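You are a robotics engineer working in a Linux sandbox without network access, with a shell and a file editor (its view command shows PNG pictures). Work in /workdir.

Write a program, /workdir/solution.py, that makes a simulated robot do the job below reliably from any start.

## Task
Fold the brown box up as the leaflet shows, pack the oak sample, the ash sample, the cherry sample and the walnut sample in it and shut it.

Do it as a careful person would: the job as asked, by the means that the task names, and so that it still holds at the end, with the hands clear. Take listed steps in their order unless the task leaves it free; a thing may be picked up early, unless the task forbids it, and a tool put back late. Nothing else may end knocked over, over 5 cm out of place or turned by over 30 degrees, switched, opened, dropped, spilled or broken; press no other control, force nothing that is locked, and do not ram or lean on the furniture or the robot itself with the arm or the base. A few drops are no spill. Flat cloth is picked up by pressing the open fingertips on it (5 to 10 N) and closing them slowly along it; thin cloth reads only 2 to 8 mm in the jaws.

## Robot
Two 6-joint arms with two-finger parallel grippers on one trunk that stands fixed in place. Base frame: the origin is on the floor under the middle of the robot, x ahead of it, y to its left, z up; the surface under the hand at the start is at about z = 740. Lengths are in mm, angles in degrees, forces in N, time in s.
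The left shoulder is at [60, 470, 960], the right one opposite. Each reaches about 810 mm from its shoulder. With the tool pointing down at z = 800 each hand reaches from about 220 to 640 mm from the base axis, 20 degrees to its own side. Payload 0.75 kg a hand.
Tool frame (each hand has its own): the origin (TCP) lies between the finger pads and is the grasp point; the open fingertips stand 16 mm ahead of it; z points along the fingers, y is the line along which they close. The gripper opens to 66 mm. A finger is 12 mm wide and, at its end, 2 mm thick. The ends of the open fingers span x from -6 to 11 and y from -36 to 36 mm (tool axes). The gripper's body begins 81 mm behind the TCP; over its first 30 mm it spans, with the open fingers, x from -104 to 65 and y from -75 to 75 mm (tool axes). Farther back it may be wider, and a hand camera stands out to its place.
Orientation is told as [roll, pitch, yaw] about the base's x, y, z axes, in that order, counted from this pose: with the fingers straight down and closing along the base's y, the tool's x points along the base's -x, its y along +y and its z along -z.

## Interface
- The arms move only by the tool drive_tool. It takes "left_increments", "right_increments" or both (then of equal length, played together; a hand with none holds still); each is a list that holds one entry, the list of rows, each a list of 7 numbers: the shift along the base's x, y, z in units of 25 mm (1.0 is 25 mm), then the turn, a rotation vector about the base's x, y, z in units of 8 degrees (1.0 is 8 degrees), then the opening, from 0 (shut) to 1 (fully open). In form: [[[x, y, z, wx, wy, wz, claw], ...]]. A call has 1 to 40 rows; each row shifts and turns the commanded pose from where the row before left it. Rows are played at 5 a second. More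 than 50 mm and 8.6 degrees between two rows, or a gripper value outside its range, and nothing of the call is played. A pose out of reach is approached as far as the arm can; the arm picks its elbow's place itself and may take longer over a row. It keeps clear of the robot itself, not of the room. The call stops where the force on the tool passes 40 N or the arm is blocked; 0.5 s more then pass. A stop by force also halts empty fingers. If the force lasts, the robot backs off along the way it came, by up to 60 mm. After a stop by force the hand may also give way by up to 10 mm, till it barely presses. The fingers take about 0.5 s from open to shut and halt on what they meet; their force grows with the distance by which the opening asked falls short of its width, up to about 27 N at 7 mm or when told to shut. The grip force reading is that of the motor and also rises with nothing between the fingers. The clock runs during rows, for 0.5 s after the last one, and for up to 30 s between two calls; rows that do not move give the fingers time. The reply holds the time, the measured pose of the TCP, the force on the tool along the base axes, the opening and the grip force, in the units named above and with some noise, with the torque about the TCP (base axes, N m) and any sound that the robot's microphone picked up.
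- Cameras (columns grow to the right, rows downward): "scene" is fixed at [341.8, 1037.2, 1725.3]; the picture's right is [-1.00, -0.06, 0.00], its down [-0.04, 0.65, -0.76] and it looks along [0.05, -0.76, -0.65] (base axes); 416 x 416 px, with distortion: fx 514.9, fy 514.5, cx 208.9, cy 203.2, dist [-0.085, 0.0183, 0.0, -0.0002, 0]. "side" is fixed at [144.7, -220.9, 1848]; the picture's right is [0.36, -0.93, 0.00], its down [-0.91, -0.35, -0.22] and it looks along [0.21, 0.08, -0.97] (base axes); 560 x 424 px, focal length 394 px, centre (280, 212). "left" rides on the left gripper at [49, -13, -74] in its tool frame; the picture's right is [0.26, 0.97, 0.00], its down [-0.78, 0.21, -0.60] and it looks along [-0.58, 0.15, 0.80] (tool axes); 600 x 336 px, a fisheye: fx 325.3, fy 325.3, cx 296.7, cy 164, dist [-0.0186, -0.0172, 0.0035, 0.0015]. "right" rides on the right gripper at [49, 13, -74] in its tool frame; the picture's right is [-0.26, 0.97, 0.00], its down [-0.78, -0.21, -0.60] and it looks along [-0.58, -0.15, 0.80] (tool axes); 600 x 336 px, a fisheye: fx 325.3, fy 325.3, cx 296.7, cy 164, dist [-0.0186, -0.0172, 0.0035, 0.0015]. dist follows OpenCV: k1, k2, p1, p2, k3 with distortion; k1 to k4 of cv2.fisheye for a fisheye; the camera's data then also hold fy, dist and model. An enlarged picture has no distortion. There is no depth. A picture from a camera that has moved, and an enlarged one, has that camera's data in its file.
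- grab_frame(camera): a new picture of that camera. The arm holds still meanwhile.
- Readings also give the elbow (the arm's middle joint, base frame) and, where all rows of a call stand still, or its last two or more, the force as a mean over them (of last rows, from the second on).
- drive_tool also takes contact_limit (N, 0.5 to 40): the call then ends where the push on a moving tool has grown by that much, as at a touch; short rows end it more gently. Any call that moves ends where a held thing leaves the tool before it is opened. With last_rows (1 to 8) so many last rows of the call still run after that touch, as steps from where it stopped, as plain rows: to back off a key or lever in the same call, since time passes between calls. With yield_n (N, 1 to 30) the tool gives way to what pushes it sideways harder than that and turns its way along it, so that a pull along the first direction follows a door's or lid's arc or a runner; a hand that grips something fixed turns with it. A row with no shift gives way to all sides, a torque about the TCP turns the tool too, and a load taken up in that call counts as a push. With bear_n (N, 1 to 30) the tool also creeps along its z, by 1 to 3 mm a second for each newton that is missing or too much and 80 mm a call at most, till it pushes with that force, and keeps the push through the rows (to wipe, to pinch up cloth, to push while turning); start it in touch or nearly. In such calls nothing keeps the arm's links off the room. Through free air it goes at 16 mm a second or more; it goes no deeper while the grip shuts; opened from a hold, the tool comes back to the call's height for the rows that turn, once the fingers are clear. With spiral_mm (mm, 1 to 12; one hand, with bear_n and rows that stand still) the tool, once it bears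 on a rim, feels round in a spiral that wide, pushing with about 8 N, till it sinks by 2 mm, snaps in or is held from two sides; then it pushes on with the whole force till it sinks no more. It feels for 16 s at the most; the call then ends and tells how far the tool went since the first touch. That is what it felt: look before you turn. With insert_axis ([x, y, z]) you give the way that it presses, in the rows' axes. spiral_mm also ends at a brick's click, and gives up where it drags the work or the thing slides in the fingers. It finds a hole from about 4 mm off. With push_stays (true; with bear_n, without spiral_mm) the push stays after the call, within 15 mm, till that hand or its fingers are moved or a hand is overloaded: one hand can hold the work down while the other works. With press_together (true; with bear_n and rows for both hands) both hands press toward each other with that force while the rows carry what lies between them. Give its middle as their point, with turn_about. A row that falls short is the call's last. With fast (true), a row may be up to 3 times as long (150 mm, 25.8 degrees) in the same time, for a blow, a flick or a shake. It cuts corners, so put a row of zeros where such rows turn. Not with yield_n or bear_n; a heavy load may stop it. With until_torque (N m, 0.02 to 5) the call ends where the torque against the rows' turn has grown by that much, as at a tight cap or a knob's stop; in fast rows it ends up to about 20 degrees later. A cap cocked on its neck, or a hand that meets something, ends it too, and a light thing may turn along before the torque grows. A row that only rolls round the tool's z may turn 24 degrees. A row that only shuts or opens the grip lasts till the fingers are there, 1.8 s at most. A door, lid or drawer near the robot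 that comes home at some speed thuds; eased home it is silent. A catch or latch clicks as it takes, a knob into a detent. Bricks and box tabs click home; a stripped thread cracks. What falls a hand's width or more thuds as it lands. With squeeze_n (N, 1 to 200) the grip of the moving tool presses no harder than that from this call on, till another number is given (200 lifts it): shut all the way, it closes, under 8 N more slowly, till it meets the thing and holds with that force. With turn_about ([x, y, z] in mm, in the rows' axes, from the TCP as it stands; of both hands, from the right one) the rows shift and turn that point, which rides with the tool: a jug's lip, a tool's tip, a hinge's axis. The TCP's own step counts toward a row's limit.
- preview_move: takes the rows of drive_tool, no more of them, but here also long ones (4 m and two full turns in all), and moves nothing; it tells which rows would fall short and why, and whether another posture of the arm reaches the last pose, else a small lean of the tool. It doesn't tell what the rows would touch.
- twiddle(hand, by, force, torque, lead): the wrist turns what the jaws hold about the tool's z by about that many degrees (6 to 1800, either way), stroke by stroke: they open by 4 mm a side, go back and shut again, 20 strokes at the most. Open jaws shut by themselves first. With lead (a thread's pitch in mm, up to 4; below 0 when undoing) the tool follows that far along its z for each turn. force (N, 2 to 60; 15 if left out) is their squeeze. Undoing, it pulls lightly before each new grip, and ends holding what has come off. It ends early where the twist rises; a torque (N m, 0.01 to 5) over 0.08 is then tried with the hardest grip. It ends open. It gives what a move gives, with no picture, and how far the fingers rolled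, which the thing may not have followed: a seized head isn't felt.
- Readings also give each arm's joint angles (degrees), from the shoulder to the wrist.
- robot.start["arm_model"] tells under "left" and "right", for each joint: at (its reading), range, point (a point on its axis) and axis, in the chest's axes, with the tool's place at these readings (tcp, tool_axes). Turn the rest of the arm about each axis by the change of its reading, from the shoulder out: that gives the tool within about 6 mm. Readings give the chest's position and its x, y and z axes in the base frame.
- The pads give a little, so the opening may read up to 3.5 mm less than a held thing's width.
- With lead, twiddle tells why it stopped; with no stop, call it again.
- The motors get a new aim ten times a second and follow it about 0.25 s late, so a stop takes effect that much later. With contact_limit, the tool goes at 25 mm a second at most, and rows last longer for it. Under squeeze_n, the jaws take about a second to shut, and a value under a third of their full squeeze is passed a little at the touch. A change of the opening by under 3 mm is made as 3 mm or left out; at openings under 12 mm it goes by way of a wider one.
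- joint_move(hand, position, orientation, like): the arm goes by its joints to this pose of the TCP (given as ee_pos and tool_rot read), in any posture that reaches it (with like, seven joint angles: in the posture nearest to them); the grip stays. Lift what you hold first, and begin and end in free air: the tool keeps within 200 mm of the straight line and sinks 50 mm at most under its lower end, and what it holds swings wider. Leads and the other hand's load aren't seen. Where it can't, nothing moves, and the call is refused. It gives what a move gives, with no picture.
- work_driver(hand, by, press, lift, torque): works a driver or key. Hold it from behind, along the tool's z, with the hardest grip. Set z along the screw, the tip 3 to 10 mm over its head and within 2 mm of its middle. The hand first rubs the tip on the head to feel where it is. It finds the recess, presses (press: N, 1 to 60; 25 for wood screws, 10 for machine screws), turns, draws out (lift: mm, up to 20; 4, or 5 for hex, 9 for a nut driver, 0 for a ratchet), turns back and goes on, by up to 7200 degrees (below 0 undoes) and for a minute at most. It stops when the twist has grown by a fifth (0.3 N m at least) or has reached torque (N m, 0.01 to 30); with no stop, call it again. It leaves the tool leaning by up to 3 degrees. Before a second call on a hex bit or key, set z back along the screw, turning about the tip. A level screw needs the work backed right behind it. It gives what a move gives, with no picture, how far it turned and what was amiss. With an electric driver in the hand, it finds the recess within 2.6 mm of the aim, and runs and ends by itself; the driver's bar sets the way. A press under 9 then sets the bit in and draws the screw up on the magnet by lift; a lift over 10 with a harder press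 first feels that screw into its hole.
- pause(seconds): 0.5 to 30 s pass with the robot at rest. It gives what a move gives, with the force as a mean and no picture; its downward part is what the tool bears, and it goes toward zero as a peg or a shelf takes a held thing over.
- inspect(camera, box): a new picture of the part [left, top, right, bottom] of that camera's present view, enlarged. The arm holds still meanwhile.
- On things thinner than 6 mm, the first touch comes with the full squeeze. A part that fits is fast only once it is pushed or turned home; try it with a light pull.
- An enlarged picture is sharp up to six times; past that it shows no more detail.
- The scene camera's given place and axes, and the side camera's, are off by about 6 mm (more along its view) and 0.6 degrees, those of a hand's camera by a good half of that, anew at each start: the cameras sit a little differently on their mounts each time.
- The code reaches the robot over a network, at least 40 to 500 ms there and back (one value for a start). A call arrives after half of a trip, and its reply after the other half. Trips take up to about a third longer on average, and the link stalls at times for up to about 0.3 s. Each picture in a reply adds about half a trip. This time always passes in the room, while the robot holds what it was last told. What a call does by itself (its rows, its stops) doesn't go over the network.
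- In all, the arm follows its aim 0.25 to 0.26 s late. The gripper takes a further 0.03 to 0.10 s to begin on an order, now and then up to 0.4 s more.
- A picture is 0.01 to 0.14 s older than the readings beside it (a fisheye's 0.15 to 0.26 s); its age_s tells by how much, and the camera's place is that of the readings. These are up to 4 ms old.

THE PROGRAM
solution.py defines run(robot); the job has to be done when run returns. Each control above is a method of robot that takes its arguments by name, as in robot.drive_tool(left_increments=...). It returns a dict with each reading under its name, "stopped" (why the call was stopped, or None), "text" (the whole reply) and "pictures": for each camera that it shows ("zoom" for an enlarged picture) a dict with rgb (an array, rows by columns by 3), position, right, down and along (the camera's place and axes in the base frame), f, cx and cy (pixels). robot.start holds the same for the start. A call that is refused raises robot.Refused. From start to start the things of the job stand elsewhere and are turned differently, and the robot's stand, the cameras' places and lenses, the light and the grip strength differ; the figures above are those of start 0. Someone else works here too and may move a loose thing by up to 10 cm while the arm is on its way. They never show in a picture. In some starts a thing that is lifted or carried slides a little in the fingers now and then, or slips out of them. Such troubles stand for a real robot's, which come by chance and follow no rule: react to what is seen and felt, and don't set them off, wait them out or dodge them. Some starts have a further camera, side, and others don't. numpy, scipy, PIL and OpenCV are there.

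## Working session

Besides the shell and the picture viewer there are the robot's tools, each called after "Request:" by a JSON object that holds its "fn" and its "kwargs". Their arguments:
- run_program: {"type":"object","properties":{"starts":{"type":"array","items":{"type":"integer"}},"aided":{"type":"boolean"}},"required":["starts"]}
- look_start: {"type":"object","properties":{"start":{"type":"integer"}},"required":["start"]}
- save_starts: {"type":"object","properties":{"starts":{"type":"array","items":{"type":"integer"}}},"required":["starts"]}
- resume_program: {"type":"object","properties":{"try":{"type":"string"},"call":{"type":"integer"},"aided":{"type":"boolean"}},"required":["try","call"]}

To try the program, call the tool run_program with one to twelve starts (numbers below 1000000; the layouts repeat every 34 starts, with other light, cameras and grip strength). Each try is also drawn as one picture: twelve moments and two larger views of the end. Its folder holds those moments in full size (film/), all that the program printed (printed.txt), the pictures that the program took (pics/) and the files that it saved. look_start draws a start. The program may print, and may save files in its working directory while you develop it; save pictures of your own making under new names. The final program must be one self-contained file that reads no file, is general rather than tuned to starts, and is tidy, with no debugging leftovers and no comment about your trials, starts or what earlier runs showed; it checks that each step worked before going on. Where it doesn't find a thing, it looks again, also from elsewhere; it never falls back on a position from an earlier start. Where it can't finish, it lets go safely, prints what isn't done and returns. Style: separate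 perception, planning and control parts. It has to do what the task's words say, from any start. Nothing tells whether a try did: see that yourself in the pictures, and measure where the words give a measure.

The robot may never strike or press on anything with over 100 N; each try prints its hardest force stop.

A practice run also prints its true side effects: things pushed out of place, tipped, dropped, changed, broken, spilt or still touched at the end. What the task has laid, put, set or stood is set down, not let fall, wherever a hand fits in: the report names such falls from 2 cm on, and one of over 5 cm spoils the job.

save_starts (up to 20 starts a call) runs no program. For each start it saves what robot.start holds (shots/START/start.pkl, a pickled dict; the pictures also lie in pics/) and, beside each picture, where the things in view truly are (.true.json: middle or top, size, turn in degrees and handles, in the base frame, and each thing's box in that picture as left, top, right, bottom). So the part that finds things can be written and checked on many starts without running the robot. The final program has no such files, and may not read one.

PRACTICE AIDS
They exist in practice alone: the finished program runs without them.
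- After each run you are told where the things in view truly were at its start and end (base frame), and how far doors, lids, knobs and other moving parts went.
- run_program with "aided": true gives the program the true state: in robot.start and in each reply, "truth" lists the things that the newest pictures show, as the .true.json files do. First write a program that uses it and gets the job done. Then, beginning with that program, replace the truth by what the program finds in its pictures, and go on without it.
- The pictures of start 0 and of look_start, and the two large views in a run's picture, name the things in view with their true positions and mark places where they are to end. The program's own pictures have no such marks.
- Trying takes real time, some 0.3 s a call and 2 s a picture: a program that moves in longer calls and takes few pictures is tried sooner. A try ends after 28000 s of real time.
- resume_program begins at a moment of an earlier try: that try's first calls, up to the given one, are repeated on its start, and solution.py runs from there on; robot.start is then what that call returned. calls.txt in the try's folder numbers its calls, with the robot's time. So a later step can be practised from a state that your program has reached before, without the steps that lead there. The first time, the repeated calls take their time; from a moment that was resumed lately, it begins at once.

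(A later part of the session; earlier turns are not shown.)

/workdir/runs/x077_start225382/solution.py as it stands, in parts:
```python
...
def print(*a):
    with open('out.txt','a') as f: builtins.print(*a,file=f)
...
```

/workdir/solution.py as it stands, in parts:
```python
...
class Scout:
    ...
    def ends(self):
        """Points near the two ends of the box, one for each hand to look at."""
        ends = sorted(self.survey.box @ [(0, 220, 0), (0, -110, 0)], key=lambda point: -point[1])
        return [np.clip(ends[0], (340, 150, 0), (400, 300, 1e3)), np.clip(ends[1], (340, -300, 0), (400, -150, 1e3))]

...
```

Request:
{"fn": "run_program", "kwargs": {"starts": [758427,545015,918018,652486,654889,338982,49910,345436,127126,328791,938947,392759]}}

```text
start 758427: the program ran to its end; ended at 974 s after 427 calls; force stops 0; side effects: none; picture: runs/090_start758427/film.png
truly, at the start (base frame, mm): brown box middle [393.0, -3.0, 741.0], turned 21.0 degrees; oak sample middle [568.0, 213.0, 750.0], turned 174.0 degrees; brown box inside top [392.0, -2.0, 743.0], turned 21.0 degrees; ash sample middle [603.0, -230.0, 750.0], turned -170.0 degrees; cherry sample middle [547.0, 346.0, 750.0], turned -14.0 degrees; walnut sample middle [449.0, -476.0, 750.0], turned 105.0 degrees; brown box back wall middle [352.0, 106.0, 741.0], turned to -0.0 degrees (shut 90.0, open 0.0); brown box left front ear middle [330.0, -152.0, 741.0], turned to -0.0 degrees (shut 90.0, open 0.0); brown box lid middle [313.0, 210.0, 741.0], turned to 0.0 degrees (shut 90.0, open 0.0); brown box left back ear middle [248.0, 66.0, 741.0], turned to 0.0 degrees (shut 90.0, open 0.0); brown box left side middle [288.0, -42.0, 741.0], turned to 0.0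 degrees (shut 90.0, open 0.0); brown box right back ear middle [456.0, 145.0, 741.0], turned to 0.0 degrees (shut 90.0, open 0.0); brown box left lid wing middle [216.0, 178.0, 741.0], turned to 0.0 degrees (shut 90.0, open 0.0); brown box front wall middle [434.0, -113.0, 741.0], turned to -0.0 degrees (shut 90.0, open 0.0); brown box wall top middle [444.0, -139.0, 741.0], turned to -0.0 degrees (shut 90.0, open 0.0); brown box inner wall middle [454.0, -165.0, 741.0], turned to 0.0 degrees (shut 90.0, open 0.0)
truly, at the end (base frame, mm): brown box middle [402.0, -66.0, 741.0], turned 1.0 degrees; brown box inside top [402.0, -64.0, 743.0], turned 1.0 degrees; cherry sample middle [371.0, -17.0, 753.0], turned -89.0 degrees; walnut sample middle [371.0, -97.0, 753.0], turned -90.0 degrees; brown box wall top middle [403.0, -154.0, 792.0], turned to 86.3 degrees (shut 90.0, open 0.0); brown box lid flap middle [403.0, -146.0, 768.0], turned to 86.4 degrees (shut 90.0, open 0.0); brown box inner wall middle [403.0, -150.0, 767.0], turned to 92.9 degrees (shut 90.0, open 0.0); brown box front wall middle [403.0, -158.0, 767.0], turned to 89.4 degrees (shut 90.0, open 0.0); brown box lid middle [402.0, -59.0, 790.0], turned to 93.3 degrees (shut 90.0, open 0.0); brown box right lid wing middle [480.0, -61.0, 771.0], turned to 101.9 degrees (shut 90.0, open 0.0); brown box left lid wing middle [324.0, -63.0, 771.0], turned to 101.4 degrees (shut 90.0, open 0.0); brown box right side middle [489.0, -64.0, 767.0], turned to 89.4 degrees (shut 90.0, open 0.0); brown box left side middle [315.0, -67.0, 767.0], turned to 89.4 degrees (shut 90.0, open 0.0); brown box back wall middle [401.0, 27.0, 767.0], turned to 87.6 degrees (shut 90.0, open 0.0); leaflet middle [776.0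, -18.0, 873.0], turned -94.0 degrees
truly, parts that move: brown box back wall turns from 90 (shut) to 0 (open) degrees: -0 at the start, -0.2 to 90.5 on the way, 87.6 at the end; brown box left front ear turns from 90 (shut) to 0 (open) degrees: -0 at the start, -27.9 to 140.4 on the way, 89.6 at the end; brown box lid turns from 90 (shut) to 0 (open) degrees: 0 at the start, -0.9 to 93.3 on the way, 93.3 at the end; brown box left back ear turns from 90 (shut) to 0 (open) degrees: 0 at the start, -27.9 to 149.7 on the way, 89.5 at the end; brown box left side turns from 90 (shut) to 0 (open) degrees: 0 at the start, 0 to 146.5 on the way, 89.4 at the end; brown box right back ear turns from 90 (shut) to 0 (open) degrees: 0 at the start, -17.9 to 154.1 on the way, 89.5 at the end; brown box left lid wing turns from 90 (shut) to 0 (open) degrees: 0 at the start, 0 to 171.8 on the way, 101.4 at the end; brown box front wall turns from 90 (shut) to 0 (open) degrees: -0 at the start, -0.3 to 90.5 on the way, 89.4 at the end
The box is folded, packed and shut.

start 545015: the program ran to its end; ended at 1026 s after 430 calls; force stops 0; side effects: none; picture: runs/090_start545015/film.png
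truly, at the start (base frame, mm): brown box middle [303.0, -35.0, 741.0], turned 14.0 degrees; oak sample middle [498.0, 356.0, 750.0], turned 4.0 degrees; brown box inside top [302.0, -34.0, 743.0], turned 14.0 degrees; ash sample middle [338.0, -299.0, 750.0], turned -54.0 degrees; cherry sample middle [474.0, 227.0, 750.0], turned -148.0 degrees; walnut sample middle [429.0, -270.0, 750.0], turned -65.0 degrees; brown box right back ear middle [382.0, 105.0, 741.0], turned to 0.0 degrees (shut 90.0, open 0.0); brown box right lid wing middle [343.0, 214.0, 741.0], turned to 0.0 degrees (shut 90.0, open 0.0); brown box lid middle [246.0, 186.0, 741.0], turned to 0.0 degrees (shut 90.0, open 0.0); brown box back wall middle [274.0, 78.0, 741.0], turned to -0.0 degrees (shut 90.0, open 0.0); brown box inner wall middle [346.0, -203.0, 741.0], turned to 0.0 degrees (shut 90.0, open 0.0); brown box wall top middle [339.0, -176.0, 741.0], turned to -0.0 degrees (shut 90.0, open 0.0); brown box right side middle [411.0, -8.0, 741.0], turned to 0.0 degrees (shut 90.0, open 0.0); brown box front wall middle [332.0, -149.0, 741.0], turned to -0.0 degrees (shut 90.0, open 0.0); brown box right front ear middle [440.0, -121.0, 741.0], turned to -0.0 degrees (shut 90.0, open 0.0); brown box lid flap middle [219.0, 289.0, 741.0], turned to 0.0 degrees (shut 90.0, open 0.0)
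truly, at the end (base frame, mm): brown box middle [398.0, -64.0, 741.0], turned 1.0 degrees; cherry sample middle [366.0, -15.0, 753.0], turned 91.0 degrees; walnut sample middle [369.0, -101.0, 753.0], turned -89.0 degrees; brown box wall top middle [400.0, -153.0, 792.0], turned to 88.1 degrees (shut 90.0, open 0.0); brown box lid flap middle [400.0, -145.0, 768.0], turned to 86.5 degrees (shut 90.0, open 0.0); brown box front wall middle [400.0, -156.0, 767.0], turned to 89.4 degrees (shut 90.0, open 0.0); brown box inner wall middle [400.0, -149.0, 767.0], turned to 91.1 degrees (shut 90.0, open 0.0); brown box left front ear middle [342.0, -154.0, 767.0], turned to 89.6 degrees (shut 90.0, open 0.0); brown box lid middle [398.0, -57.0, 790.0], turned to 93.2 degrees (shut 90.0, open 0.0); brown box right lid wing middle [476.0, -59.0, 771.0], turned to 102.0 degrees (shut 90.0, open 0.0); brown box left lid wing middle [320.0, -62.0, 771.0], turned to 100.1 degrees (shut 90.0, open 0.0); brown box right side middle [485.0, -63.0, 767.0], turned to 89.4 degrees (shut 90.0, open 0.0); brown box left side middle [312.0, -66.0, 767.0], turned to 89.4 degrees (shut 90.0, open 0.0); brown box back wall middle [397.0, 28.0, 767.0], turned to 87.6 degrees (shut 90.0, open 0.0); leaflet middle [748.0, 68.0, 873.0], turned -100.0 degrees
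truly, parts that move: brown box right back ear turns from 90 (shut) to 0 (open) degrees: 0 at the start, -27 to 151.6 on the way, 89.5 at the end; brown box right lid wing turns from 90 (shut) to 0 (open) degrees: 0 at the start, 0 to 172 on the way, 102 at the end; brown box lid turns from 90 (shut) to 0 (open) degrees: 0 at the start, -1.9 to 93.2 on the way, 93.2 at the end; brown box back wall turns from 90 (shut) to 0 (open) degrees: -0 at the start, -0.4 to 90.5 on the way, 87.6 at the end; brown box inner wall turns from 90 (shut) to 0 (open) degrees: 0 at the start, -0.1 to 106.9 on the way, 91.1 at the end; brown box wall top turns from 90 (shut) to 0 (open) degrees: -0 at the start, -0 to 108.4 on the way, 88.1 at the end; brown box right side turns from 90 (shut) to 0 (open) degrees: 0 at the start, 0 to 146 on the way, 89.4 at the end; brown box front wall turns from 90 (shut) to 0 (open) degrees: -0 at the start, -0.2 to 90.5 on the way, 89.4 at the end
The box is folded, packed and shut.

start 918018: the program ran to its end; ended at 893 s after 403 calls; force stops 0; side effects: none; picture: runs/090_start918018/film.png
truly, at the start (base frame, mm): brown box middle [425.0, 42.0, 741.0], turned -176.0 degrees; oak sample middle [490.0, 362.0, 750.0], turned -153.0 degrees; brown box inside top [425.0, 41.0, 743.0], turned -176.0 degrees; ash sample middle [432.0, -441.0, 750.0], turned -91.0 degrees; cherry sample middle [378.0, 518.0, 750.0], turned 39.0 degrees; walnut sample middle [648.0, -359.0, 750.0], turned -98.0 degrees; brown box right front ear middle [305.0, 151.0, 741.0], turned to -0.0 degrees (shut 90.0, open 0.0); brown box front wall middle [416.0, 159.0, 741.0], turned to -0.0 degrees (shut 90.0, open 0.0); brown box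 right lid wing middle [341.0, -196.0, 741.0], turned to 0.0 degrees (shut 90.0, open 0.0); brown box wall top middle [414.0, 187.0, 741.0], turned to -0.0 degrees (shut 90.0, open 0.0); brown box right back ear middle [322.0, -82.0, 741.0], turned to 0.0 degrees (shut 90.0, open 0.0); brown box inner wall middle [412.0, 215.0, 741.0], turned to 0.0 degrees (shut 90.0, open 0.0); brown box right side middle [313.0, 34.0, 741.0], turned to 0.0 degrees (shut 90.0, open 0.0); brown box lid middle [442.0, -185.0, 741.0], turned to 0.0 degrees (shut 90.0, open 0.0); brown box back wall middle [434.0, -74.0, 741.0], turned to -0.0 degrees (shut 90.0, open 0.0); brown box left front ear middle [527.0, 168.0, 741.0], turned to -0.0 degrees (shut 90.0, open 0.0)
truly, at the end (base frame, mm): brown box middle [403.0, 63.0, 741.0], turned -179.0 degrees; brown box wall top middle [401.0, 151.0, 791.0], turned to 91.9 degrees (shut 90.0, open 0.0); brown box lid flap middle [401.0, 143.0, 770.0], turned to 86.8 degrees (shut 90.0, open 0.0); brown box front wall middle [401.0, 155.0, 767.0], turned to 89.4 degrees (shut 90.0, open 0.0); brown box inner wall middle [401.0, 148.0, 767.0], turned to 87.3 degrees (shut 90.0, open 0.0); brown box lid middle [403.0, 56.0, 791.0], turned to 92.9 degrees (shut 90.0, open 0.0); brown box left side middle [490.0, 65.0, 767.0], turned to 89.4 degrees (shut 90.0, open 0.0); brown box right side middle [316.0, 61.0, 767.0], turned to 89.4 degrees (shut 90.0, open 0.0); brown box back wall middle [405.0, -30.0, 767.0], turned to 87.5 degrees (shut 90.0, open 0.0); leaflet middle [739.0, 118.0, 873.0], turned -99.0 degrees
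truly, parts that move: brown box right front ear turns from 90 (shut) to 0 (open) degrees: -0 at the start, -27.9 to 141.2 on the way, 89.6 at the end; brown box front wall turns from 90 (shut) to 0 (open) degrees: -0 at the start, -0.2 to 90.5 on the way, 89.4 at the end; brown box right lid wing turns from 90 (shut) to 0 (open) degrees: 0 at the start, 0 to 168.9 on the way, 99.6 at the end; brown box wall top turns from 90 (shut) to 0 (open) degrees: -0 at the start, -0 to 114.1 on the way, 91.9 at the end; brown box right back ear turns from 90 (shut) to 0 (open) degrees: 0 at the start, -27.9 to 150.8 on the way, 89.4 at the end; brown box inner wall turns from 90 (shut) to 0 (open) degrees: 0 at the start, -1.5 to 107.1 on the way, 87.3 at the end; brown box right side turns from 90 (shut) to 0 (open) degrees: 0 at the start, 0 to 146.7 on the way, 89.4 at the end; brown box lid turns from 90 (shut) to 0 (open) degrees: 0 at the start, -1.8 to 92.9 on the way, 92.9 at the end
The box is folded, packed and shut.

start 652486: the program ran to its end; ended at 901 s after 425 calls; force stops 0; side effects: none; picture: runs/090_start652486/film.png
truly, at the start (base frame, mm): brown box middle [336.0, -14.0, 741.0], turned 28.0 degrees; oak sample middle [389.0, 420.0, 750.0], turned -113.0 degrees; brown box inside top [336.0, -13.0, 743.0], turned 28.0 degrees; ash sample middle [401.0, -345.0, 750.0], turned 4.0 degrees; cherry sample middle [426.0, 293.0, 750.0], turned -124.0 degrees; walnut sample middle [609.0, -286.0, 750.0], turned -19.0 degrees; brown box front wall middle [392.0, -117.0, 741.0], turned to -0.0 degrees (shut 90.0, open 0.0); brown box left front ear middle [294.0, -170.0, 741.0], turned to -0.0 degrees (shut 90.0, open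 0.0); brown box wall top middle [405.0, -142.0, 741.0], turned to -0.0 degrees (shut 90.0, open 0.0); brown box inner wall middle [418.0, -166.0, 741.0], turned to 0.0 degrees (shut 90.0, open 0.0); brown box left side middle [238.0, -67.0, 741.0], turned to 0.0 degrees (shut 90.0, open 0.0); brown box right back ear middle [379.0, 141.0, 741.0], turned to 0.0 degrees (shut 90.0, open 0.0); brown box back wall middle [281.0, 89.0, 741.0], turned to -0.0 degrees (shut 90.0, open 0.0); brown box right front ear middle [490.0, -65.0, 741.0], turned to -0.0 degrees (shut 90.0, open 0.0); brown box right lid wing middle [316.0, 238.0, 741.0], turned to 0.0 degrees (shut 90.0, open 0.0); brown box lid middle [228.0, 187.0, 741.0], turned to 0.0 degrees (shut 90.0, open 0.0)
truly, at the end (base frame, mm): brown box middle [396.0, -69.0, 741.0], turned 1.0 degrees; cherry sample middle [365.0, -26.0, 753.0], turned 91.0 degrees; walnut sample middle [367.0, -111.0, 753.0], turned 92.0 degrees; brown box wall top middle [398.0, -157.0, 792.0], turned to 82.9 degrees (shut 90.0, open 0.0); brown box inner wall middle [398.0, -154.0, 768.0], turned to 96.2 degrees (shut 90.0, open 0.0); brown box front wall middle [398.0, -161.0, 767.0], turned to 89.5 degrees (shut 90.0, open 0.0); brown box lid flap middle [398.0, -149.0, 768.0], turned to 86.4 degrees (shut 90.0, open 0.0); brown box lid middle [396.0, -62.0, 790.0], turned to 93.4 degrees (shut 90.0, open 0.0); brown box right lid wing middle [474.0, -63.0, 771.0], turned to 101.7 degrees (shut 90.0, open 0.0); brown box left lid wing middle [318.0, -67.0, 771.0], turned to 101.3 degrees (shut 90.0, open 0.0); brown box right side middle [483.0, -67.0, 767.0], turned to 89.4 degrees (shut 90.0, open 0.0); brown box left side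 middle [309.0, -71.0, 767.0], turned to 89.4 degrees (shut 90.0, open 0.0); brown box back wall middle [394.0, 24.0, 767.0], turned to 87.6 degrees (shut 90.0, open 0.0); leaflet middle [723.0, -13.0, 873.0], turned -85.0 degrees
truly, parts that move: brown box front wall turns from 90 (shut) to 0 (open) degrees: -0 at the start, -0.3 to 90.5 on the way, 89.5 at the end; brown box left front ear turns from 90 (shut) to 0 (open) degrees: -0 at the start, -34.1 to 139.7 on the way, 89.6 at the end; brown box wall top turns from 90 (shut) to 0 (open) degrees: -0 at the start, -0 to 109.5 on the way, 82.9 at the end; brown box inner wall turns from 90 (shut) to 0 (open) degrees: 0 at the start, 0 to 109.3 on the way, 96.2 at the end; brown box left side turns from 90 (shut) to 0 (open) degrees: 0 at the start, 0 to 148.3 on the way, 89.4 at the end; brown box right back ear turns from 90 (shut) to 0 (open) degrees: 0 at the start, -32.1 to 155.5 on the way, 89.7 at the end; brown box back wall turns from 90 (shut) to 0 (open) degrees: -0 at the start, -0.2 to 90.5 on the way, 87.6 at the end; brown box right front ear turns from 90 (shut) to 0 (open) degrees: -0 at the start, -32.2 to 150.5 on the way, 89.6 at the end
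The box is folded, packed and shut.

start 654889: the program ran to its end; ended at 1109 s after 454 calls; force stops 0; side effects: none; picture: runs/090_start654889/film.png
truly, at the start (base frame, mm): brown box middle [390.0, -102.0, 741.0], turned 34.0 degrees; oak sample middle [505.0, 102.0, 750.0], turned 122.0 degrees; brown box inside top [389.0, -101.0, 743.0], turned 34.0 degrees; ash sample middle [361.0, -427.0, 750.0], turned -108.0 degrees; cherry sample middle [466.0, 262.0, 750.0], turned 76.0 degrees; walnut sample middle [464.0, -467.0, 750.0], turned 170.0 degrees; brown box back wall middle [325.0, -5.0, 741.0], turned to -0.0 degrees (shut 90.0, open 0.0); brown box right back ear middle [418.0, 56.0, 741.0], turned to 0.0 degrees (shut 90.0, open 0.0); brown box left front ear middle [362.0, -262.0, 741.0], turned to -0.0 degrees (shut 90.0, open 0.0); brown box right lid wing middle [346.0, 147.0, 741.0], turned to 0.0 degrees (shut 90.0, open 0.0); brown box lid middle [263.0, 88.0, 741.0], turned to 0.0 degrees (shut 90.0, open 0.0); brown box left side middle [297.0, -164.0, 741.0], turned to 0.0 degrees (shut 90.0, open 0.0); brown box right side middle [483.0, -40.0, 741.0], turned to 0.0 degrees (shut 90.0, open 0.0); brown box front wall middle [455.0, -199.0, 741.0], turned to -0.0 degrees (shut 90.0, open 0.0); brown box wall top middle [470.0, -223.0, 741.0], turned to -0.0 degrees (shut 90.0, open 0.0); brown box left back ear middle [233.0, -68.0, 741.0], turned to 0.0 degrees (shut 90.0, open 0.0)
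truly, at the end (base frame, mm): brown box middle [397.0, -65.0, 741.0], turned 0.0 degrees; brown box inside top [397.0, -63.0, 743.0], turned 0.0 degrees; cherry sample middle [365.0, -13.0, 753.0], turned 90.0 degrees; walnut sample middle [369.0, -96.0, 753.0], turned -91.0 degrees; brown box wall top middle [397.0, -154.0, 791.0], turned to 94.7 degrees (shut 90.0, open 0.0); brown box lid flap middle [397.0, -145.0, 768.0], turned to 86.4 degrees (shut 90.0, open 0.0); brown box front wall middle [397.0, -157.0, 767.0], turned to 89.5 degrees (shut 90.0, open 0.0); brown box inner wall middle [397.0, -150.0, 766.0], turned to 84.5 degrees (shut 90.0, open 0.0); brown box lid middle [397.0, -58.0, 790.0], turned to 93.3 degrees (shut 90.0, open 0.0); brown box right lid wing middle [475.0, -61.0, 771.0], turned to 102.0 degrees (shut 90.0, open 0.0); brown box left lid wing middle [318.0, -61.0, 771.0], turned to 100.1 degrees (shut 90.0, open 0.0); brown box right side middle [483.0, -65.0, 767.0], turned to 90.4 degrees (shut 90.0, open 0.0); brown box left side middle [310.0, -65.0, 767.0], turned to 89.8 degrees (shut 90.0, open 0.0); brown box back wall middle [397.0, 28.0, 767.0], turned to 87.6 degrees (shut 90.0, open 0.0); leaflet middle [694.0, -49.0, 873.0], turned -82.0 degrees
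truly, parts that move: brown box back wall turns from 90 (shut) to 0 (open) degrees: -0 at the start, -0.2 to 90.5 on the way, 87.6 at the end; brown box right back ear turns from 90 (shut) to 0 (open) degrees: 0 at the start, -61.4 to 160.4 on the way, 89.5 at the end; brown box left front ear turns from 90 (shut) to 0 (open) degrees: -0 at the start, -29.3 to 141.5 on the way, 89.6 at the end; brown box right lid wing turns from 90 (shut) to 0 (open) degrees: 0 at the start, -0.1 to 172 on the way, 102 at the end; brown box lid turns from 90 (shut) to 0 (open) degrees: 0 at the start, -0.8 to 93.3 on the way, 93.3 at the end; brown box left side turns from 90 (shut) to 0 (open) degrees: 0 at the start, 0 to 147.2 on the way, 89.8 at the end; brown box right side turns from 90 (shut) to 0 (open) degrees: 0 at the start, 0 to 155.9 on the way, 90.4 at the end; brown box front wall turns from 90 (shut) to 0 (open) degrees: -0 at the start, -0.3 to 90.5 on the way, 89.5 at the end
While raising the back wall: the box is not where it was.
The box is folded, packed and shut.

start 338982: the program ran to its end; ended at 980 s after 452 calls; force stops 0; side effects: none; picture: runs/090_start338982/film.png
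truly, at the start (base frame, mm): brown box middle [398.0, -232.0, 741.0], turned -9.0 degrees; oak sample middle [395.0, 304.0, 750.0], turned 64.0 degrees; brown box inside top [398.0, -230.0, 743.0], turned -9.0 degrees; ash sample middle [335.0, -484.0, 750.0], turned -164.0 degrees; cherry sample middle [535.0, 169.0, 750.0], turned -121.0 degrees; walnut sample middle [650.0, -445.0, 750.0], turned -173.0 degrees; brown box left lid wing middle [334.0, 13.0, 741.0], turned to 0.0 degrees (shut 90.0, open 0.0); brown box lid middle [434.0, -6.0, 741.0], turned to 0.0 degrees (shut 90.0, open 0.0); brown box lid flap middle [451.0, 99.0, 741.0], turned to 0.0 degrees (shut 90.0, open 0.0); brown box left back ear middle [306.0, -99.0, 741.0], turned to 0.0 degrees (shut 90.0, open 0.0); brown box back wall middle [416.0, -116.0, 741.0], turned to -0.0 degrees (shut 90.0, open 0.0); brown box right lid wing middle [535.0, -19.0, 741.0], turned to 0.0 degrees (shut 90.0, open 0.0); brown box front wall middle [379.0, -347.0, 741.0], turned to -0.0 degrees (shut 90.0, open 0.0); brown box wall top middle [375.0, -375.0, 741.0], turned to -0.0 degrees (shut 90.0, open 0.0); brown box inner wall middle [371.0, -402.0, 741.0], turned to 0.0 degrees (shut 90.0, open 0.0); brown box right front ear middle [489.0, -365.0, 741.0], turned to -0.0 degrees (shut 90.0, open 0.0)
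truly, at the end (base frame, mm): brown box middle [397.0, -59.0, 741.0], turned 0.0 degrees; cherry sample middle [366.0, -5.0, 753.0], turned 90.0 degrees; walnut sample middle [366.0, -91.0, 753.0], turned -90.0 degrees; brown box wall top middle [397.0, -147.0, 791.0], turned to 90.7 degrees (shut 90.0, open 0.0); brown box lid flap middle [397.0, -139.0, 768.0], turned to 86.5 degrees (shut 90.0, open 0.0); brown box front wall middle [397.0, -151.0, 767.0], turned to 89.4 degrees (shut 90.0, open 0.0); brown box inner wall middle [397.0, -144.0, 767.0], turned to 88.5 degrees (shut 90.0, open 0.0); brown box lid middle [397.0, -52.0, 790.0], turned to 93.3 degrees (shut 90.0, open 0.0); brown box right lid wing middle [475.0, -55.0, 771.0], turned to 101.7 degrees (shut 90.0, open 0.0); brown box left lid wing middle [319.0, -55.0, 771.0], turned to 101.4 degrees (shut 90.0, open 0.0); brown box right side middle [484.0, -59.0, 767.0], turned to 89.4 degrees (shut 90.0, open 0.0); brown box left side middle [310.0, -59.0, 767.0], turned to 89.4 degrees (shut 90.0, open 0.0); brown box back wall middle [397.0, 34.0, 767.0], turned to 87.6 degrees (shut 90.0, open 0.0); leaflet middle [792.0, -164.0, 873.0], turned -102.0 degrees
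truly, parts that move: brown box left lid wing turns from 90 (shut) to 0 (open) degrees: 0 at the start, 0 to 172 on the way, 101.4 at the end; brown box lid turns from 90 (shut) to 0 (open) degrees: 0 at the start, -0.9 to 93.3 on the way, 93.3 at the end; brown box lid flap turns from 90 (shut) to 0 (open) degrees: 0 at the start, 0 to 106.5 on the way, 86.5 at the end; brown box left back ear turns from 90 (shut) to 0 (open) degrees: 0 at the start, -38.4 to 152.5 on the way, 89.4 at the end; brown box back wall turns from 90 (shut) to 0 (open) degrees: -0 at the start, -0.2 to 90.5 on the way, 87.6 at the end; brown box right lid wing turns from 90 (shut) to 0 (open) degrees: 0 at the start, 0 to 172 on the way, 101.7 at the end; brown box front wall turns from 90 (shut) to 0 (open) degrees: -0 at the start, -0.3 to 90.5 on the way, 89.4 at the end; brown box wall top turns from 90 (shut) to 0 (open) degrees: -0 at the start, -0 to 110 on the way, 90.7 at the end
The box is folded, packed and shut.

start 49910: the program ran to its end; ended at 882 s after 404 calls; force stops 0; side effects: none; picture: runs/090_start49910/film.png
truly, at the start (base frame, mm): brown box middle [440.0, 14.0, 741.0], turned -170.0 degrees; oak sample middle [307.0, 247.0, 750.0], turned -8.0 degrees; brown box inside top [441.0, 12.0, 743.0], turned -170.0 degrees; ash sample middle [484.0, -466.0, 750.0], turned 29.0 degrees; cherry sample middle [496.0, 326.0, 750.0], turned -113.0 degrees; walnut sample middle [311.0, -475.0, 750.0], turned -152.0 degrees; brown box right lid wing middle [382.0, -232.0, 741.0], turned to 0.0 degrees (shut 90.0, open 0.0); brown box right back ear middle [351.0, -121.0, 741.0], turned to 0.0 degrees (shut 90.0, open 0.0); brown box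 lid middle [481.0, -211.0, 741.0], turned to 0.0 degrees (shut 90.0, open 0.0); brown box back wall middle [461.0, -101.0, 741.0], turned to -0.0 degrees (shut 90.0, open 0.0); brown box lid flap middle [500.0, -316.0, 741.0], turned to 0.0 degrees (shut 90.0, open 0.0); brown box right side middle [330.0, -6.0, 741.0], turned to 0.0 degrees (shut 90.0, open 0.0); brown box left lid wing middle [582.0, -196.0, 741.0], turned to 0.0 degrees (shut 90.0, open 0.0); brown box right front ear middle [310.0, 109.0, 741.0], turned to -0.0 degrees (shut 90.0, open 0.0); brown box left back ear middle [571.0, -81.0, 741.0], turned to 0.0 degrees (shut 90.0, open 0.0); brown box front wall middle [419.0, 129.0, 741.0], turned to -0.0 degrees (shut 90.0, open 0.0)
truly, at the end (base frame, mm): brown box middle [401.0, 67.0, 741.0], turned 179.0 degrees; brown box wall top middle [403.0, 156.0, 792.0], turned to 90.5 degrees (shut 90.0, open 0.0); brown box lid flap middle [403.0, 147.0, 771.0], turned to 87.1 degrees (shut 90.0, open 0.0); brown box front wall middle [403.0, 159.0, 767.0], turned to 89.4 degrees (shut 90.0, open 0.0); brown box inner wall middle [403.0, 152.0, 767.0], turned to 88.7 degrees (shut 90.0, open 0.0); brown box lid middle [401.0, 60.0, 791.0], turned to 92.5 degrees (shut 90.0, open 0.0); brown box left lid wing middle [479.0, 62.0, 772.0], turned to 101.3 degrees (shut 90.0, open 0.0); brown box right lid wing middle [322.0, 65.0, 772.0], turned to 97.0 degrees (shut 90.0, open 0.0); brown box right side middle [315.0, 69.0, 767.0], turned to 89.3 degrees (shut 90.0, open 0.0); brown box left side middle [488.0, 65.0, 767.0], turned to 89.3 degrees (shut 90.0, open 0.0); brown box back wall middle [400.0, -26.0, 767.0], turned to 87.5 degrees (shut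 90.0, open 0.0)
truly, parts that move: brown box right lid wing turns from 90 (shut) to 0 (open) degrees: 0 at the start, 0 to 164.7 on the way, 97 at the end; brown box right back ear turns from 90 (shut) to 0 (open) degrees: 0 at the start, -26.8 to 153.8 on the way, 89.4 at the end; brown box lid turns from 90 (shut) to 0 (open) degrees: 0 at the start, -1.9 to 92.5 on the way, 92.5 at the end; brown box back wall turns from 90 (shut) to 0 (open) degrees: -0 at the start, -0.2 to 90.5 on the way, 87.5 at the end; brown box lid flap turns from 90 (shut) to 0 (open) degrees: 0 at the start, 0 to 105.1 on the way, 87.1 at the end; brown box right side turns from 90 (shut) to 0 (open) degrees: 0 at the start, 0 to 145.9 on the way, 89.3 at the end; brown box left lid wing turns from 90 (shut) to 0 (open) degrees: 0 at the start, 0 to 172 on the way, 101.3 at the end; brown box right front ear turns from 90 (shut) to 0 (open) degrees: -0 at the start, -26.8 to 138.5 on the way, 89.6 at the end
The box is folded, packed and shut.

start 345436: the program ran to its end; ended at 856 s after 407 calls; force stops 0; side effects: none; picture: runs/090_start345436/film.png
truly, at the start (base frame, mm): brown box middle [450.0, -118.0, 741.0], turned 33.0 degrees; oak sample middle [619.0, 347.0, 750.0], turned -23.0 degrees; brown box inside top [449.0, -117.0, 743.0], turned 33.0 degrees; ash sample middle [535.0, -373.0, 750.0], turned 34.0 degrees; cherry sample middle [312.0, 320.0, 750.0], turned 72.0 degrees; walnut sample middle [412.0, -495.0, 750.0], turned 19.0 degrees; brown box left side middle [357.0, -179.0, 741.0], turned to 0.0 degrees (shut 90.0, open 0.0); brown box lid middle [326.0, 74.0, 741.0], turned to 0.0 degrees (shut 90.0, open 0.0);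 brown box left lid wing middle [239.0, 21.0, 741.0], turned to 0.0 degrees (shut 90.0, open 0.0); brown box left front ear middle [421.0, -277.0, 741.0], turned to -0.0 degrees (shut 90.0, open 0.0); brown box lid flap middle [268.0, 163.0, 741.0], turned to 0.0 degrees (shut 90.0, open 0.0); brown box right lid wing middle [410.0, 131.0, 741.0], turned to 0.0 degrees (shut 90.0, open 0.0); brown box back wall middle [387.0, -20.0, 741.0], turned to -0.0 degrees (shut 90.0, open 0.0); brown box left back ear middle [294.0, -81.0, 741.0], turned to 0.0 degrees (shut 90.0, open 0.0); brown box front wall middle [514.0, -216.0, 741.0], turned to -0.0 degrees (shut 90.0, open 0.0); brown box wall top middle [529.0, -240.0, 741.0], turned to -0.0 degrees (shut 90.0, open 0.0)
truly, at the end (base frame, mm): brown box middle [403.0, -68.0, 741.0], turned 0.0 degrees; cherry sample middle [372.0, -20.0, 753.0], turned 90.0 degrees; walnut sample middle [372.0, -102.0, 753.0], turned 90.0 degrees; brown box wall top middle [403.0, -157.0, 791.0], turned to 94.1 degrees (shut 90.0, open 0.0); brown box lid flap middle [403.0, -149.0, 770.0], turned to 86.9 degrees (shut 90.0, open 0.0); brown box front wall middle [403.0, -160.0, 767.0], turned to 89.5 degrees (shut 90.0, open 0.0); brown box inner wall middle [403.0, -153.0, 766.0], turned to 85.1 degrees (shut 90.0, open 0.0); brown box lid middle [403.0, -61.0, 791.0], turned to 92.8 degrees (shut 90.0, open 0.0); brown box right lid wing middle [481.0, -64.0, 772.0], turned to 101.9 degrees (shut 90.0, open 0.0); brown box left lid wing middle [324.0, -65.0, 772.0], turned to 101.5 degrees (shut 90.0, open 0.0); brown box right side middle [489.0, -68.0, 767.0], turned to 89.8 degrees (shut 90.0, open 0.0); brown box left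 side middle [316.0, -68.0, 767.0], turned to 89.8 degrees (shut 90.0, open 0.0); brown box back wall middle [403.0, 24.0, 767.0], turned to 87.5 degrees (shut 90.0, open 0.0); leaflet middle [718.0, 39.0, 873.0], turned -81.0 degrees
truly, parts that move: brown box left side turns from 90 (shut) to 0 (open) degrees: 0 at the start, 0 to 146.6 on the way, 89.8 at the end; brown box lid turns from 90 (shut) to 0 (open) degrees: 0 at the start, -0.8 to 92.8 on the way, 92.8 at the end; brown box left lid wing turns from 90 (shut) to 0 (open) degrees: 0 at the start, 0 to 172 on the way, 101.5 at the end; brown box left front ear turns from 90 (shut) to 0 (open) degrees: -0 at the start, -27.9 to 141 on the way, 89.6 at the end; brown box lid flap turns from 90 (shut) to 0 (open) degrees: 0 at the start, 0 to 108.2 on the way, 86.9 at the end; brown box right lid wing turns from 90 (shut) to 0 (open) degrees: 0 at the start, 0 to 172 on the way, 101.9 at the end; brown box back wall turns from 90 (shut) to 0 (open) degrees: -0 at the start, -0.2 to 90.5 on the way, 87.5 at the end; brown box left back ear turns from 90 (shut) to 0 (open) degrees: 0 at the start, -27.9 to 152.2 on the way, 89.4 at the end
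The box is folded, packed and shut.

start 127126: the program ran to its end; ended at 942 s after 405 calls; force stops 0; side effects: none; picture: runs/090_start127126/film.png
truly, at the start (base frame, mm): brown box middle [342.0, -49.0, 741.0], turned 9.0 degrees; oak sample middle [439.0, 334.0, 750.0], turned 92.0 degrees; brown box inside top [342.0, -47.0, 743.0], turned 9.0 degrees; ash sample middle [270.0, -350.0, 750.0], turned 50.0 degrees; cherry sample middle [660.0, 391.0, 750.0], turned 11.0 degrees; walnut sample middle [548.0, -415.0, 750.0], turned -151.0 degrees; brown box wall top middle [364.0, -192.0, 741.0], turned to -0.0 degrees (shut 90.0, open 0.0); brown box inner wall middle [369.0, -220.0, 741.0], turned to 0.0 degrees (shut 90.0, open 0.0); brown box front wall middle [360.0, -164.0, 741.0], turned to -0.0 degrees (shut 90.0, open 0.0); brown box right front ear middle [470.0, -148.0, 741.0], turned to -0.0 degrees (shut 90.0, open 0.0); brown box left front ear middle [250.0, -182.0, 741.0], turned to -0.0 degrees (shut 90.0, open 0.0); brown box back wall middle [325.0, 66.0, 741.0], turned to -0.0 degrees (shut 90.0, open 0.0); brown box lid middle [308.0, 177.0, 741.0], turned to 0.0 degrees (shut 90.0, open 0.0); brown box right back ear middle [435.0, 83.0, 741.0], turned to 0.0 degrees (shut 90.0, open 0.0); brown box right lid wing middle [407.0, 195.0, 741.0], turned to 0.0 degrees (shut 90.0, open 0.0); brown box right side middle [453.0, -32.0, 741.0], turned to 0.0 degrees (shut 90.0, open 0.0)
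truly, at the end (base frame, mm): brown box middle [399.0, -65.0, 741.0], turned 3.0 degrees; cherry sample middle [366.0, -20.0, 753.0], turned -88.0 degrees; walnut sample middle [372.0, -99.0, 753.0], turned -87.0 degrees; brown box wall top middle [403.0, -153.0, 792.0], turned to 89.3 degrees (shut 90.0, open 0.0); brown box lid flap middle [403.0, -145.0, 771.0], turned to 87.2 degrees (shut 90.0, open 0.0); brown box front wall middle [403.0, -156.0, 767.0], turned to 89.4 degrees (shut 90.0, open 0.0); brown box inner wall middle [403.0, -149.0, 767.0], turned to 89.9 degrees (shut 90.0, open 0.0); brown box lid middle [399.0, -58.0, 792.0], turned to 92.4 degrees (shut 90.0, open 0.0); brown box right lid wing middle [477.0, -58.0, 772.0], turned to 101.6 degrees (shut 90.0, open 0.0); brown box left lid wing middle [320.0, -64.0, 772.0], turned to 99.1 degrees (shut 90.0, open 0.0); brown box right side middle [486.0, -61.0, 767.0], turned to 89.2 degrees (shut 90.0, open 0.0); brown box left side middle [313.0, -69.0, 767.0], turned to 89.2 degrees (shut 90.0, open 0.0); brown box back wall middle [395.0, 28.0, 767.0], turned to 87.5 degrees (shut 90.0, open 0.0); leaflet middle [723.0, -3.0, 873.0], turned -94.0 degrees
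truly, parts that move: brown box wall top turns from 90 (shut) to 0 (open) degrees: -0 at the start, -0 to 110.3 on the way, 89.3 at the end; brown box inner wall turns from 90 (shut) to 0 (open) degrees: 0 at the start, -1 to 110 on the way, 89.9 at the end; brown box front wall turns from 90 (shut) to 0 (open) degrees: -0 at the start, -0.2 to 90.5 on the way, 89.4 at the end; brown box right front ear turns from 90 (shut) to 0 (open) degrees: -0 at the start, -20.3 to 150.1 on the way, 89.6 at the end; brown box left front ear turns from 90 (shut) to 0 (open) degrees: -0 at the start, -19.9 to 140.7 on the way, 89.6 at the end; brown box back wall turns from 90 (shut) to 0 (open) degrees: -0 at the start, -0.2 to 90.5 on the way, 87.5 at the end; brown box lid turns from 90 (shut) to 0 (open) degrees: 0 at the start, -1.6 to 92.4 on the way, 92.4 at the end; brown box right back ear turns from 90 (shut) to 0 (open) degrees: 0 at the start, -20.2 to 153 on the way, 89.4 at the end
The box is folded, packed and shut.

start 328791: the program ran to its end; ended at 1158 s after 464 calls; force stops 0; side effects: none; picture: runs/090_start328791/film.png
truly, at the start (base frame, mm): brown box middle [490.0, -54.0, 741.0], turned 18.0 degrees; oak sample middle [414.0, 372.0, 750.0], turned -34.0 degrees; brown box inside top [489.0, -53.0, 743.0], turned 18.0 degrees; ash sample middle [475.0, -340.0, 750.0], turned -108.0 degrees; cherry sample middle [549.0, 373.0, 750.0], turned 48.0 degrees; walnut sample middle [663.0, -267.0, 750.0], turned 92.0 degrees; brown box lid middle [418.0, 162.0, 741.0], turned to 0.0 degrees (shut 90.0, open 0.0); brown box left lid wing middle [320.0, 134.0, 741.0], turned to 0.0 degrees (shut 90.0, open 0.0); brown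 box back wall middle [453.0, 57.0, 741.0], turned to -0.0 degrees (shut 90.0, open 0.0); brown box left back ear middle [347.0, 21.0, 741.0], turned to 0.0 degrees (shut 90.0, open 0.0); brown box lid flap middle [384.0, 264.0, 741.0], turned to 0.0 degrees (shut 90.0, open 0.0); brown box right lid wing middle [513.0, 198.0, 741.0], turned to 0.0 degrees (shut 90.0, open 0.0); brown box right back ear middle [559.0, 91.0, 741.0], turned to 0.0 degrees (shut 90.0, open 0.0); brown box left side middle [384.0, -89.0, 741.0], turned to 0.0 degrees (shut 90.0, open 0.0); brown box left front ear middle [421.0, -201.0, 741.0], turned to -0.0 degrees (shut 90.0, open 0.0); brown box right side middle [596.0, -19.0, 741.0], turned to 0.0 degrees (shut 90.0, open 0.0)
truly, at the end (base frame, mm): brown box middle [395.0, -61.0, 741.0], turned 3.0 degrees; cherry sample middle [359.0, -16.0, 753.0], turned 93.0 degrees; walnut sample middle [365.0, -92.0, 753.0], turned 92.0 degrees; brown box wall top middle [399.0, -149.0, 792.0], turned to 89.9 degrees (shut 90.0, open 0.0); brown box lid flap middle [399.0, -141.0, 770.0], turned to 86.8 degrees (shut 90.0, open 0.0); brown box front wall middle [399.0, -153.0, 767.0], turned to 89.4 degrees (shut 90.0, open 0.0); brown box inner wall middle [399.0, -146.0, 767.0], turned to 89.3 degrees (shut 90.0, open 0.0); brown box lid middle [394.0, -54.0, 791.0], turned to 92.9 degrees (shut 90.0, open 0.0); brown box left lid wing middle [317.0, -61.0, 772.0], turned to 101.9 degrees (shut 90.0, open 0.0); brown box right lid wing middle [472.0, -53.0, 772.0], turned to 102.1 degrees (shut 90.0, open 0.0); brown box left side middle [308.0, -65.0, 767.0], turned to 89.3 degrees (shut 90.0, open 0.0); brown box right side middle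 [481.0, -57.0, 767.0], turned to 89.3 degrees (shut 90.0, open 0.0); brown box back wall middle [390.0, 32.0, 767.0], turned to 87.6 degrees (shut 90.0, open 0.0); leaflet middle [804.0, -4.0, 873.0], turned -90.0 degrees
truly, parts that move: brown box lid turns from 90 (shut) to 0 (open) degrees: 0 at the start, -0.9 to 92.9 on the way, 92.9 at the end; brown box left lid wing turns from 90 (shut) to 0 (open) degrees: 0 at the start, 0 to 172 on the way, 101.9 at the end; brown box back wall turns from 90 (shut) to 0 (open) degrees: -0 at the start, -0.2 to 90.5 on the way, 87.6 at the end; brown box left back ear turns from 90 (shut) to 0 (open) degrees: 0 at the start, -23.8 to 153.5 on the way, 89.4 at the end; brown box lid flap turns from 90 (shut) to 0 (open) degrees: 0 at the start, 0 to 111.7 on the way, 86.8 at the end; brown box right lid wing turns from 90 (shut) to 0 (open) degrees: 0 at the start, 0 to 172 on the way, 102.1 at the end; brown box right back ear turns from 90 (shut) to 0 (open) degrees: 0 at the start, -38.4 to 150.6 on the way, 89.4 at the end; brown box left side turns from 90 (shut) to 0 (open) degrees: 0 at the start, -0.2 to 144.8 on the way, 89.3 at the end
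While folding the near front ear: the front ear- stays at only -3 degrees.
While folding the near front ear: the front ear- stays at only -45 degrees.
The box is folded, packed and shut.

start 938947: the program ran to its end; ended at 849 s after 407 calls; force stops 0; side effects: none; picture: runs/090_start938947/film.png
truly, at the start (base frame, mm): brown box middle [426.0, -78.0, 741.0], turned -10.0 degrees; oak sample middle [338.0, 358.0, 750.0], turned -99.0 degrees; brown box inside top [426.0, -77.0, 743.0], turned -10.0 degrees; ash sample middle [455.0, -431.0, 750.0], turned 85.0 degrees; cherry sample middle [430.0, 377.0, 750.0], turned -61.0 degrees; walnut sample middle [664.0, -274.0, 750.0], turned 73.0 degrees; brown box front wall middle [406.0, -193.0, 741.0], turned to -0.0 degrees (shut 90.0, open 0.0); brown box wall top middle [401.0, -221.0, 741.0], turned to -0.0 degrees (shut 90.0, open 0.0); brown box inner wall middle [397.0, -249.0, 741.0], turned to 0.0 degrees (shut 90.0, open 0.0); brown box left front ear middle [296.0, -175.0, 741.0], turned to -0.0 degrees (shut 90.0, open 0.0); brown box left side middle [316.0, -59.0, 741.0], turned to 0.0 degrees (shut 90.0, open 0.0); brown box right front ear middle [516.0, -213.0, 741.0], turned to -0.0 degrees (shut 90.0, open 0.0); brown box right side middle [536.0, -97.0, 741.0], turned to 0.0 degrees (shut 90.0, open 0.0); brown box left back ear middle [336.0, 55.0, 741.0], turned to 0.0 degrees (shut 90.0, open 0.0); brown box left lid wing middle [365.0, 167.0, 741.0], turned to 0.0 degrees (shut 90.0, open 0.0); brown box back wall middle [446.0, 37.0, 741.0], turned to -0.0 degrees (shut 90.0, open 0.0)
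truly, at the end (base frame, mm): brown box middle [394.0, -60.0, 741.0], turned 0.0 degrees; cherry sample middle [363.0, -12.0, 753.0], turned -90.0 degrees; walnut sample middle [360.0, -91.0, 753.0], turned 90.0 degrees; brown box wall top middle [394.0, -148.0, 792.0], turned to 83.7 degrees (shut 90.0, open 0.0); brown box lid flap middle [394.0, -140.0, 771.0], turned to 87.1 degrees (shut 90.0, open 0.0); brown box inner wall middle [394.0, -145.0, 768.0], turned to 95.5 degrees (shut 90.0, open 0.0); brown box front wall middle [394.0, -152.0, 767.0], turned to 89.5 degrees (shut 90.0, open 0.0); brown box left front ear middle [337.0, -149.0, 767.0], turned to 89.6 degrees (shut 90.0, open 0.0); brown box lid middle [393.0, -53.0, 791.0], turned to 92.6 degrees (shut 90.0, open 0.0); brown box left lid wing middle [315.0, -57.0, 772.0], turned to 101.5 degrees (shut 90.0, open 0.0); brown box right lid wing middle [472.0, -56.0, 772.0], turned to 101.7 degrees (shut 90.0, open 0.0); brown box left side middle [307.0, -60.0, 767.0], turned to 89.3 degrees (shut 90.0, open 0.0); brown box right side middle [480.0, -59.0, 767.0], turned to 89.3 degrees (shut 90.0, open 0.0); brown box back wall middle [393.0, 33.0, 767.0], turned to 87.5 degrees (shut 90.0, open 0.0); leaflet middle [737.0, 47.0, 873.0], turned -85.0 degrees
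truly, parts that move: brown box front wall turns from 90 (shut) to 0 (open) degrees: -0 at the start, -0.2 to 90.5 on the way, 89.5 at the end; brown box wall top turns from 90 (shut) to 0 (open) degrees: -0 at the start, -0 to 110.8 on the way, 83.7 at the end; brown box inner wall turns from 90 (shut) to 0 (open) degrees: 0 at the start, -1.4 to 109.9 on the way, 95.5 at the end; brown box left front ear turns from 90 (shut) to 0 (open) degrees: -0 at the start, -24.5 to 139.7 on the way, 89.6 at the end; brown box left side turns from 90 (shut) to 0 (open) degrees: 0 at the start, 0 to 145.1 on the way, 89.3 at the end; brown box right front ear turns from 90 (shut) to 0 (open) degrees: -0 at the start, -28.9 to 150.1 on the way, 89.6 at the end; brown box right side turns from 90 (shut) to 0 (open) degrees: 0 at the start, 0 to 147.1 on the way, 89.3 at the end; brown box left back ear turns from 90 (shut) to 0 (open) degrees: 0 at the start, -24.5 to 152.1 on the way, 89.4 at the end
The box is folded, packed and shut.

start 392759: the program ran to its end; ended at 967 s after 460 calls; force stops 0; side effects: none; picture: runs/090_start392759/film.png
truly, at the start (base frame, mm): brown box middle [416.0, -16.0, 741.0], turned 17.0 degrees; oak sample middle [333.0, 480.0, 750.0], turned 0.0 degrees; brown box inside top [416.0, -14.0, 743.0], turned 17.0 degrees; ash sample middle [303.0, -265.0, 750.0], turned -170.0 degrees; cherry sample middle [604.0, 325.0, 750.0], turned 67.0 degrees; walnut sample middle [489.0, -319.0, 750.0], turned 105.0 degrees; brown box left front ear middle [344.0, -161.0, 741.0], turned to -0.0 degrees (shut 90.0, open 0.0); brown box left side middle [310.0, -48.0, 741.0], turned to 0.0 degrees (shut 90.0, open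 0.0); brown box front wall middle [450.0, -128.0, 741.0], turned to -0.0 degrees (shut 90.0, open 0.0); brown box wall top middle [458.0, -155.0, 741.0], turned to -0.0 degrees (shut 90.0, open 0.0); brown box inner wall middle [467.0, -182.0, 741.0], turned to 0.0 degrees (shut 90.0, open 0.0); brown box back wall middle [383.0, 96.0, 741.0], turned to -0.0 degrees (shut 90.0, open 0.0); brown box lid middle [350.0, 203.0, 741.0], turned to 0.0 degrees (shut 90.0, open 0.0); brown box left back ear middle [276.0, 63.0, 741.0], turned to 0.0 degrees (shut 90.0, open 0.0); brown box left lid wing middle [252.0, 176.0, 741.0], turned to 0.0 degrees (shut 90.0, open 0.0); brown box right front ear middle [557.0, -96.0, 741.0], turned to -0.0 degrees (shut 90.0, open 0.0)
truly, at the end (base frame, mm): cherry sample middle [375.0, -15.0, 753.0], turned -88.0 degrees; walnut sample middle [379.0, -100.0, 753.0], turned 91.0 degrees; brown box wall top middle [409.0, -152.0, 791.0], turned to 91.2 degrees (shut 90.0, open 0.0); brown box lid flap middle [409.0, -144.0, 768.0], turned to 86.4 degrees (shut 90.0, open 0.0); brown box front wall middle [409.0, -156.0, 767.0], turned to 89.4 degrees (shut 90.0, open 0.0); brown box inner wall middle [409.0, -149.0, 767.0], turned to 88.0 degrees (shut 90.0, open 0.0); brown box lid middle [407.0, -57.0, 790.0], turned to 93.4 degrees (shut 90.0, open 0.0); brown box left lid wing middle [328.0, -62.0, 771.0], turned to 99.8 degrees (shut 90.0, open 0.0); brown box right lid wing middle [485.0, -58.0, 771.0], turned to 101.4 degrees (shut 90.0, open 0.0); brown box left side middle [320.0, -66.0, 767.0], turned to 89.8 degrees (shut 90.0, open 0.0); brown box right side middle [494.0, -62.0, 767.0], turned to 89.4 degrees (shut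 90.0, open 0.0); brown box back wall middle [405.0, 29.0, 767.0], turned to 87.6 degrees (shut 90.0, open 0.0); leaflet middle [693.0, -1.0, 873.0], turned -80.0 degrees
truly, parts that move: brown box left front ear turns from 90 (shut) to 0 (open) degrees: -0 at the start, -38 to 140.3 on the way, 89.6 at the end; brown box left side turns from 90 (shut) to 0 (open) degrees: 0 at the start, 0 to 149.2 on the way, 89.8 at the end; brown box front wall turns from 90 (shut) to 0 (open) degrees: -0 at the start, -0.2 to 90.5 on the way, 89.4 at the end; brown box wall top turns from 90 (shut) to 0 (open) degrees: -0 at the start, -0 to 113 on the way, 91.2 at the end; brown box inner wall turns from 90 (shut) to 0 (open) degrees: 0 at the start, -1.4 to 110.8 on the way, 88 at the end; brown box back wall turns from 90 (shut) to 0 (open) degrees: -0 at the start, -0.3 to 90.5 on the way, 87.6 at the end; brown box lid turns from 90 (shut) to 0 (open) degrees: 0 at the start, -0.9 to 93.4 on the way, 93.4 at the end; brown box left back ear turns from 90 (shut) to 0 (open) degrees: 0 at the start, -37.9 to 154.2 on the way, 89.4 at the end
The box is folded, packed and shut.
```

```bash
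cd /workdir && cp solution.py solution_run90.py && rm -rf src_bak_run90 && cp -r src src_bak_run90; python3 - <<'EOF'
from PIL import Image, ImageDraw
import glob
fs=sorted(glob.glob('runs/090_start*/film/11_*.png'))
print(len(fs), Image.open(fs[0]).size)
W=Image.new('RGB',(4*330,3*300))
for k,f in enumerate(fs):
    im=Image.open(f).convert('RGB'); w,h=im.size
    im=im.crop((int(w*.2),int(h*.25),int(w*.8),int(h*.8))).resize((330,300),Image.LANCZOS)
    W.paste(im,(330*(k%4),300*(k//4))); ImageDraw.Draw(W).text((330*(k%4)+3,300*(k//4)+3),f.split('/')[1],fill=(255,255,0))
W.save('/tmp/ends.png')
EOF
grep -l "inspect" runs/0[01]*/calls.txt | head; ls runs/003*/pics | head -20
```

```text
12 (640, 400)
runs/003_start2/calls.txt
runs/004_start0/calls.txt
runs/005_start0/calls.txt
runs/006_start0/calls.txt
runs/007_start0/calls.txt
runs/008_start0/calls.txt
runs/009_start0/calls.txt
runs/010_start0/calls.txt
runs/011_start0/calls.txt
runs/013_start0/calls.txt
000_left.json
000_left.png
000_right.json
000_right.png
000_scene.json
000_scene.png
000_side.json
000_side.png
001_zoom.json
001_zoom.png
002_zoom.json
002_zoom.png
003_zoom.json
003_zoom.png
004_zoom.json
004_zoom.png
005_zoom.json
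005_zoom.png
008_zoom.json
008_zoom.png
```

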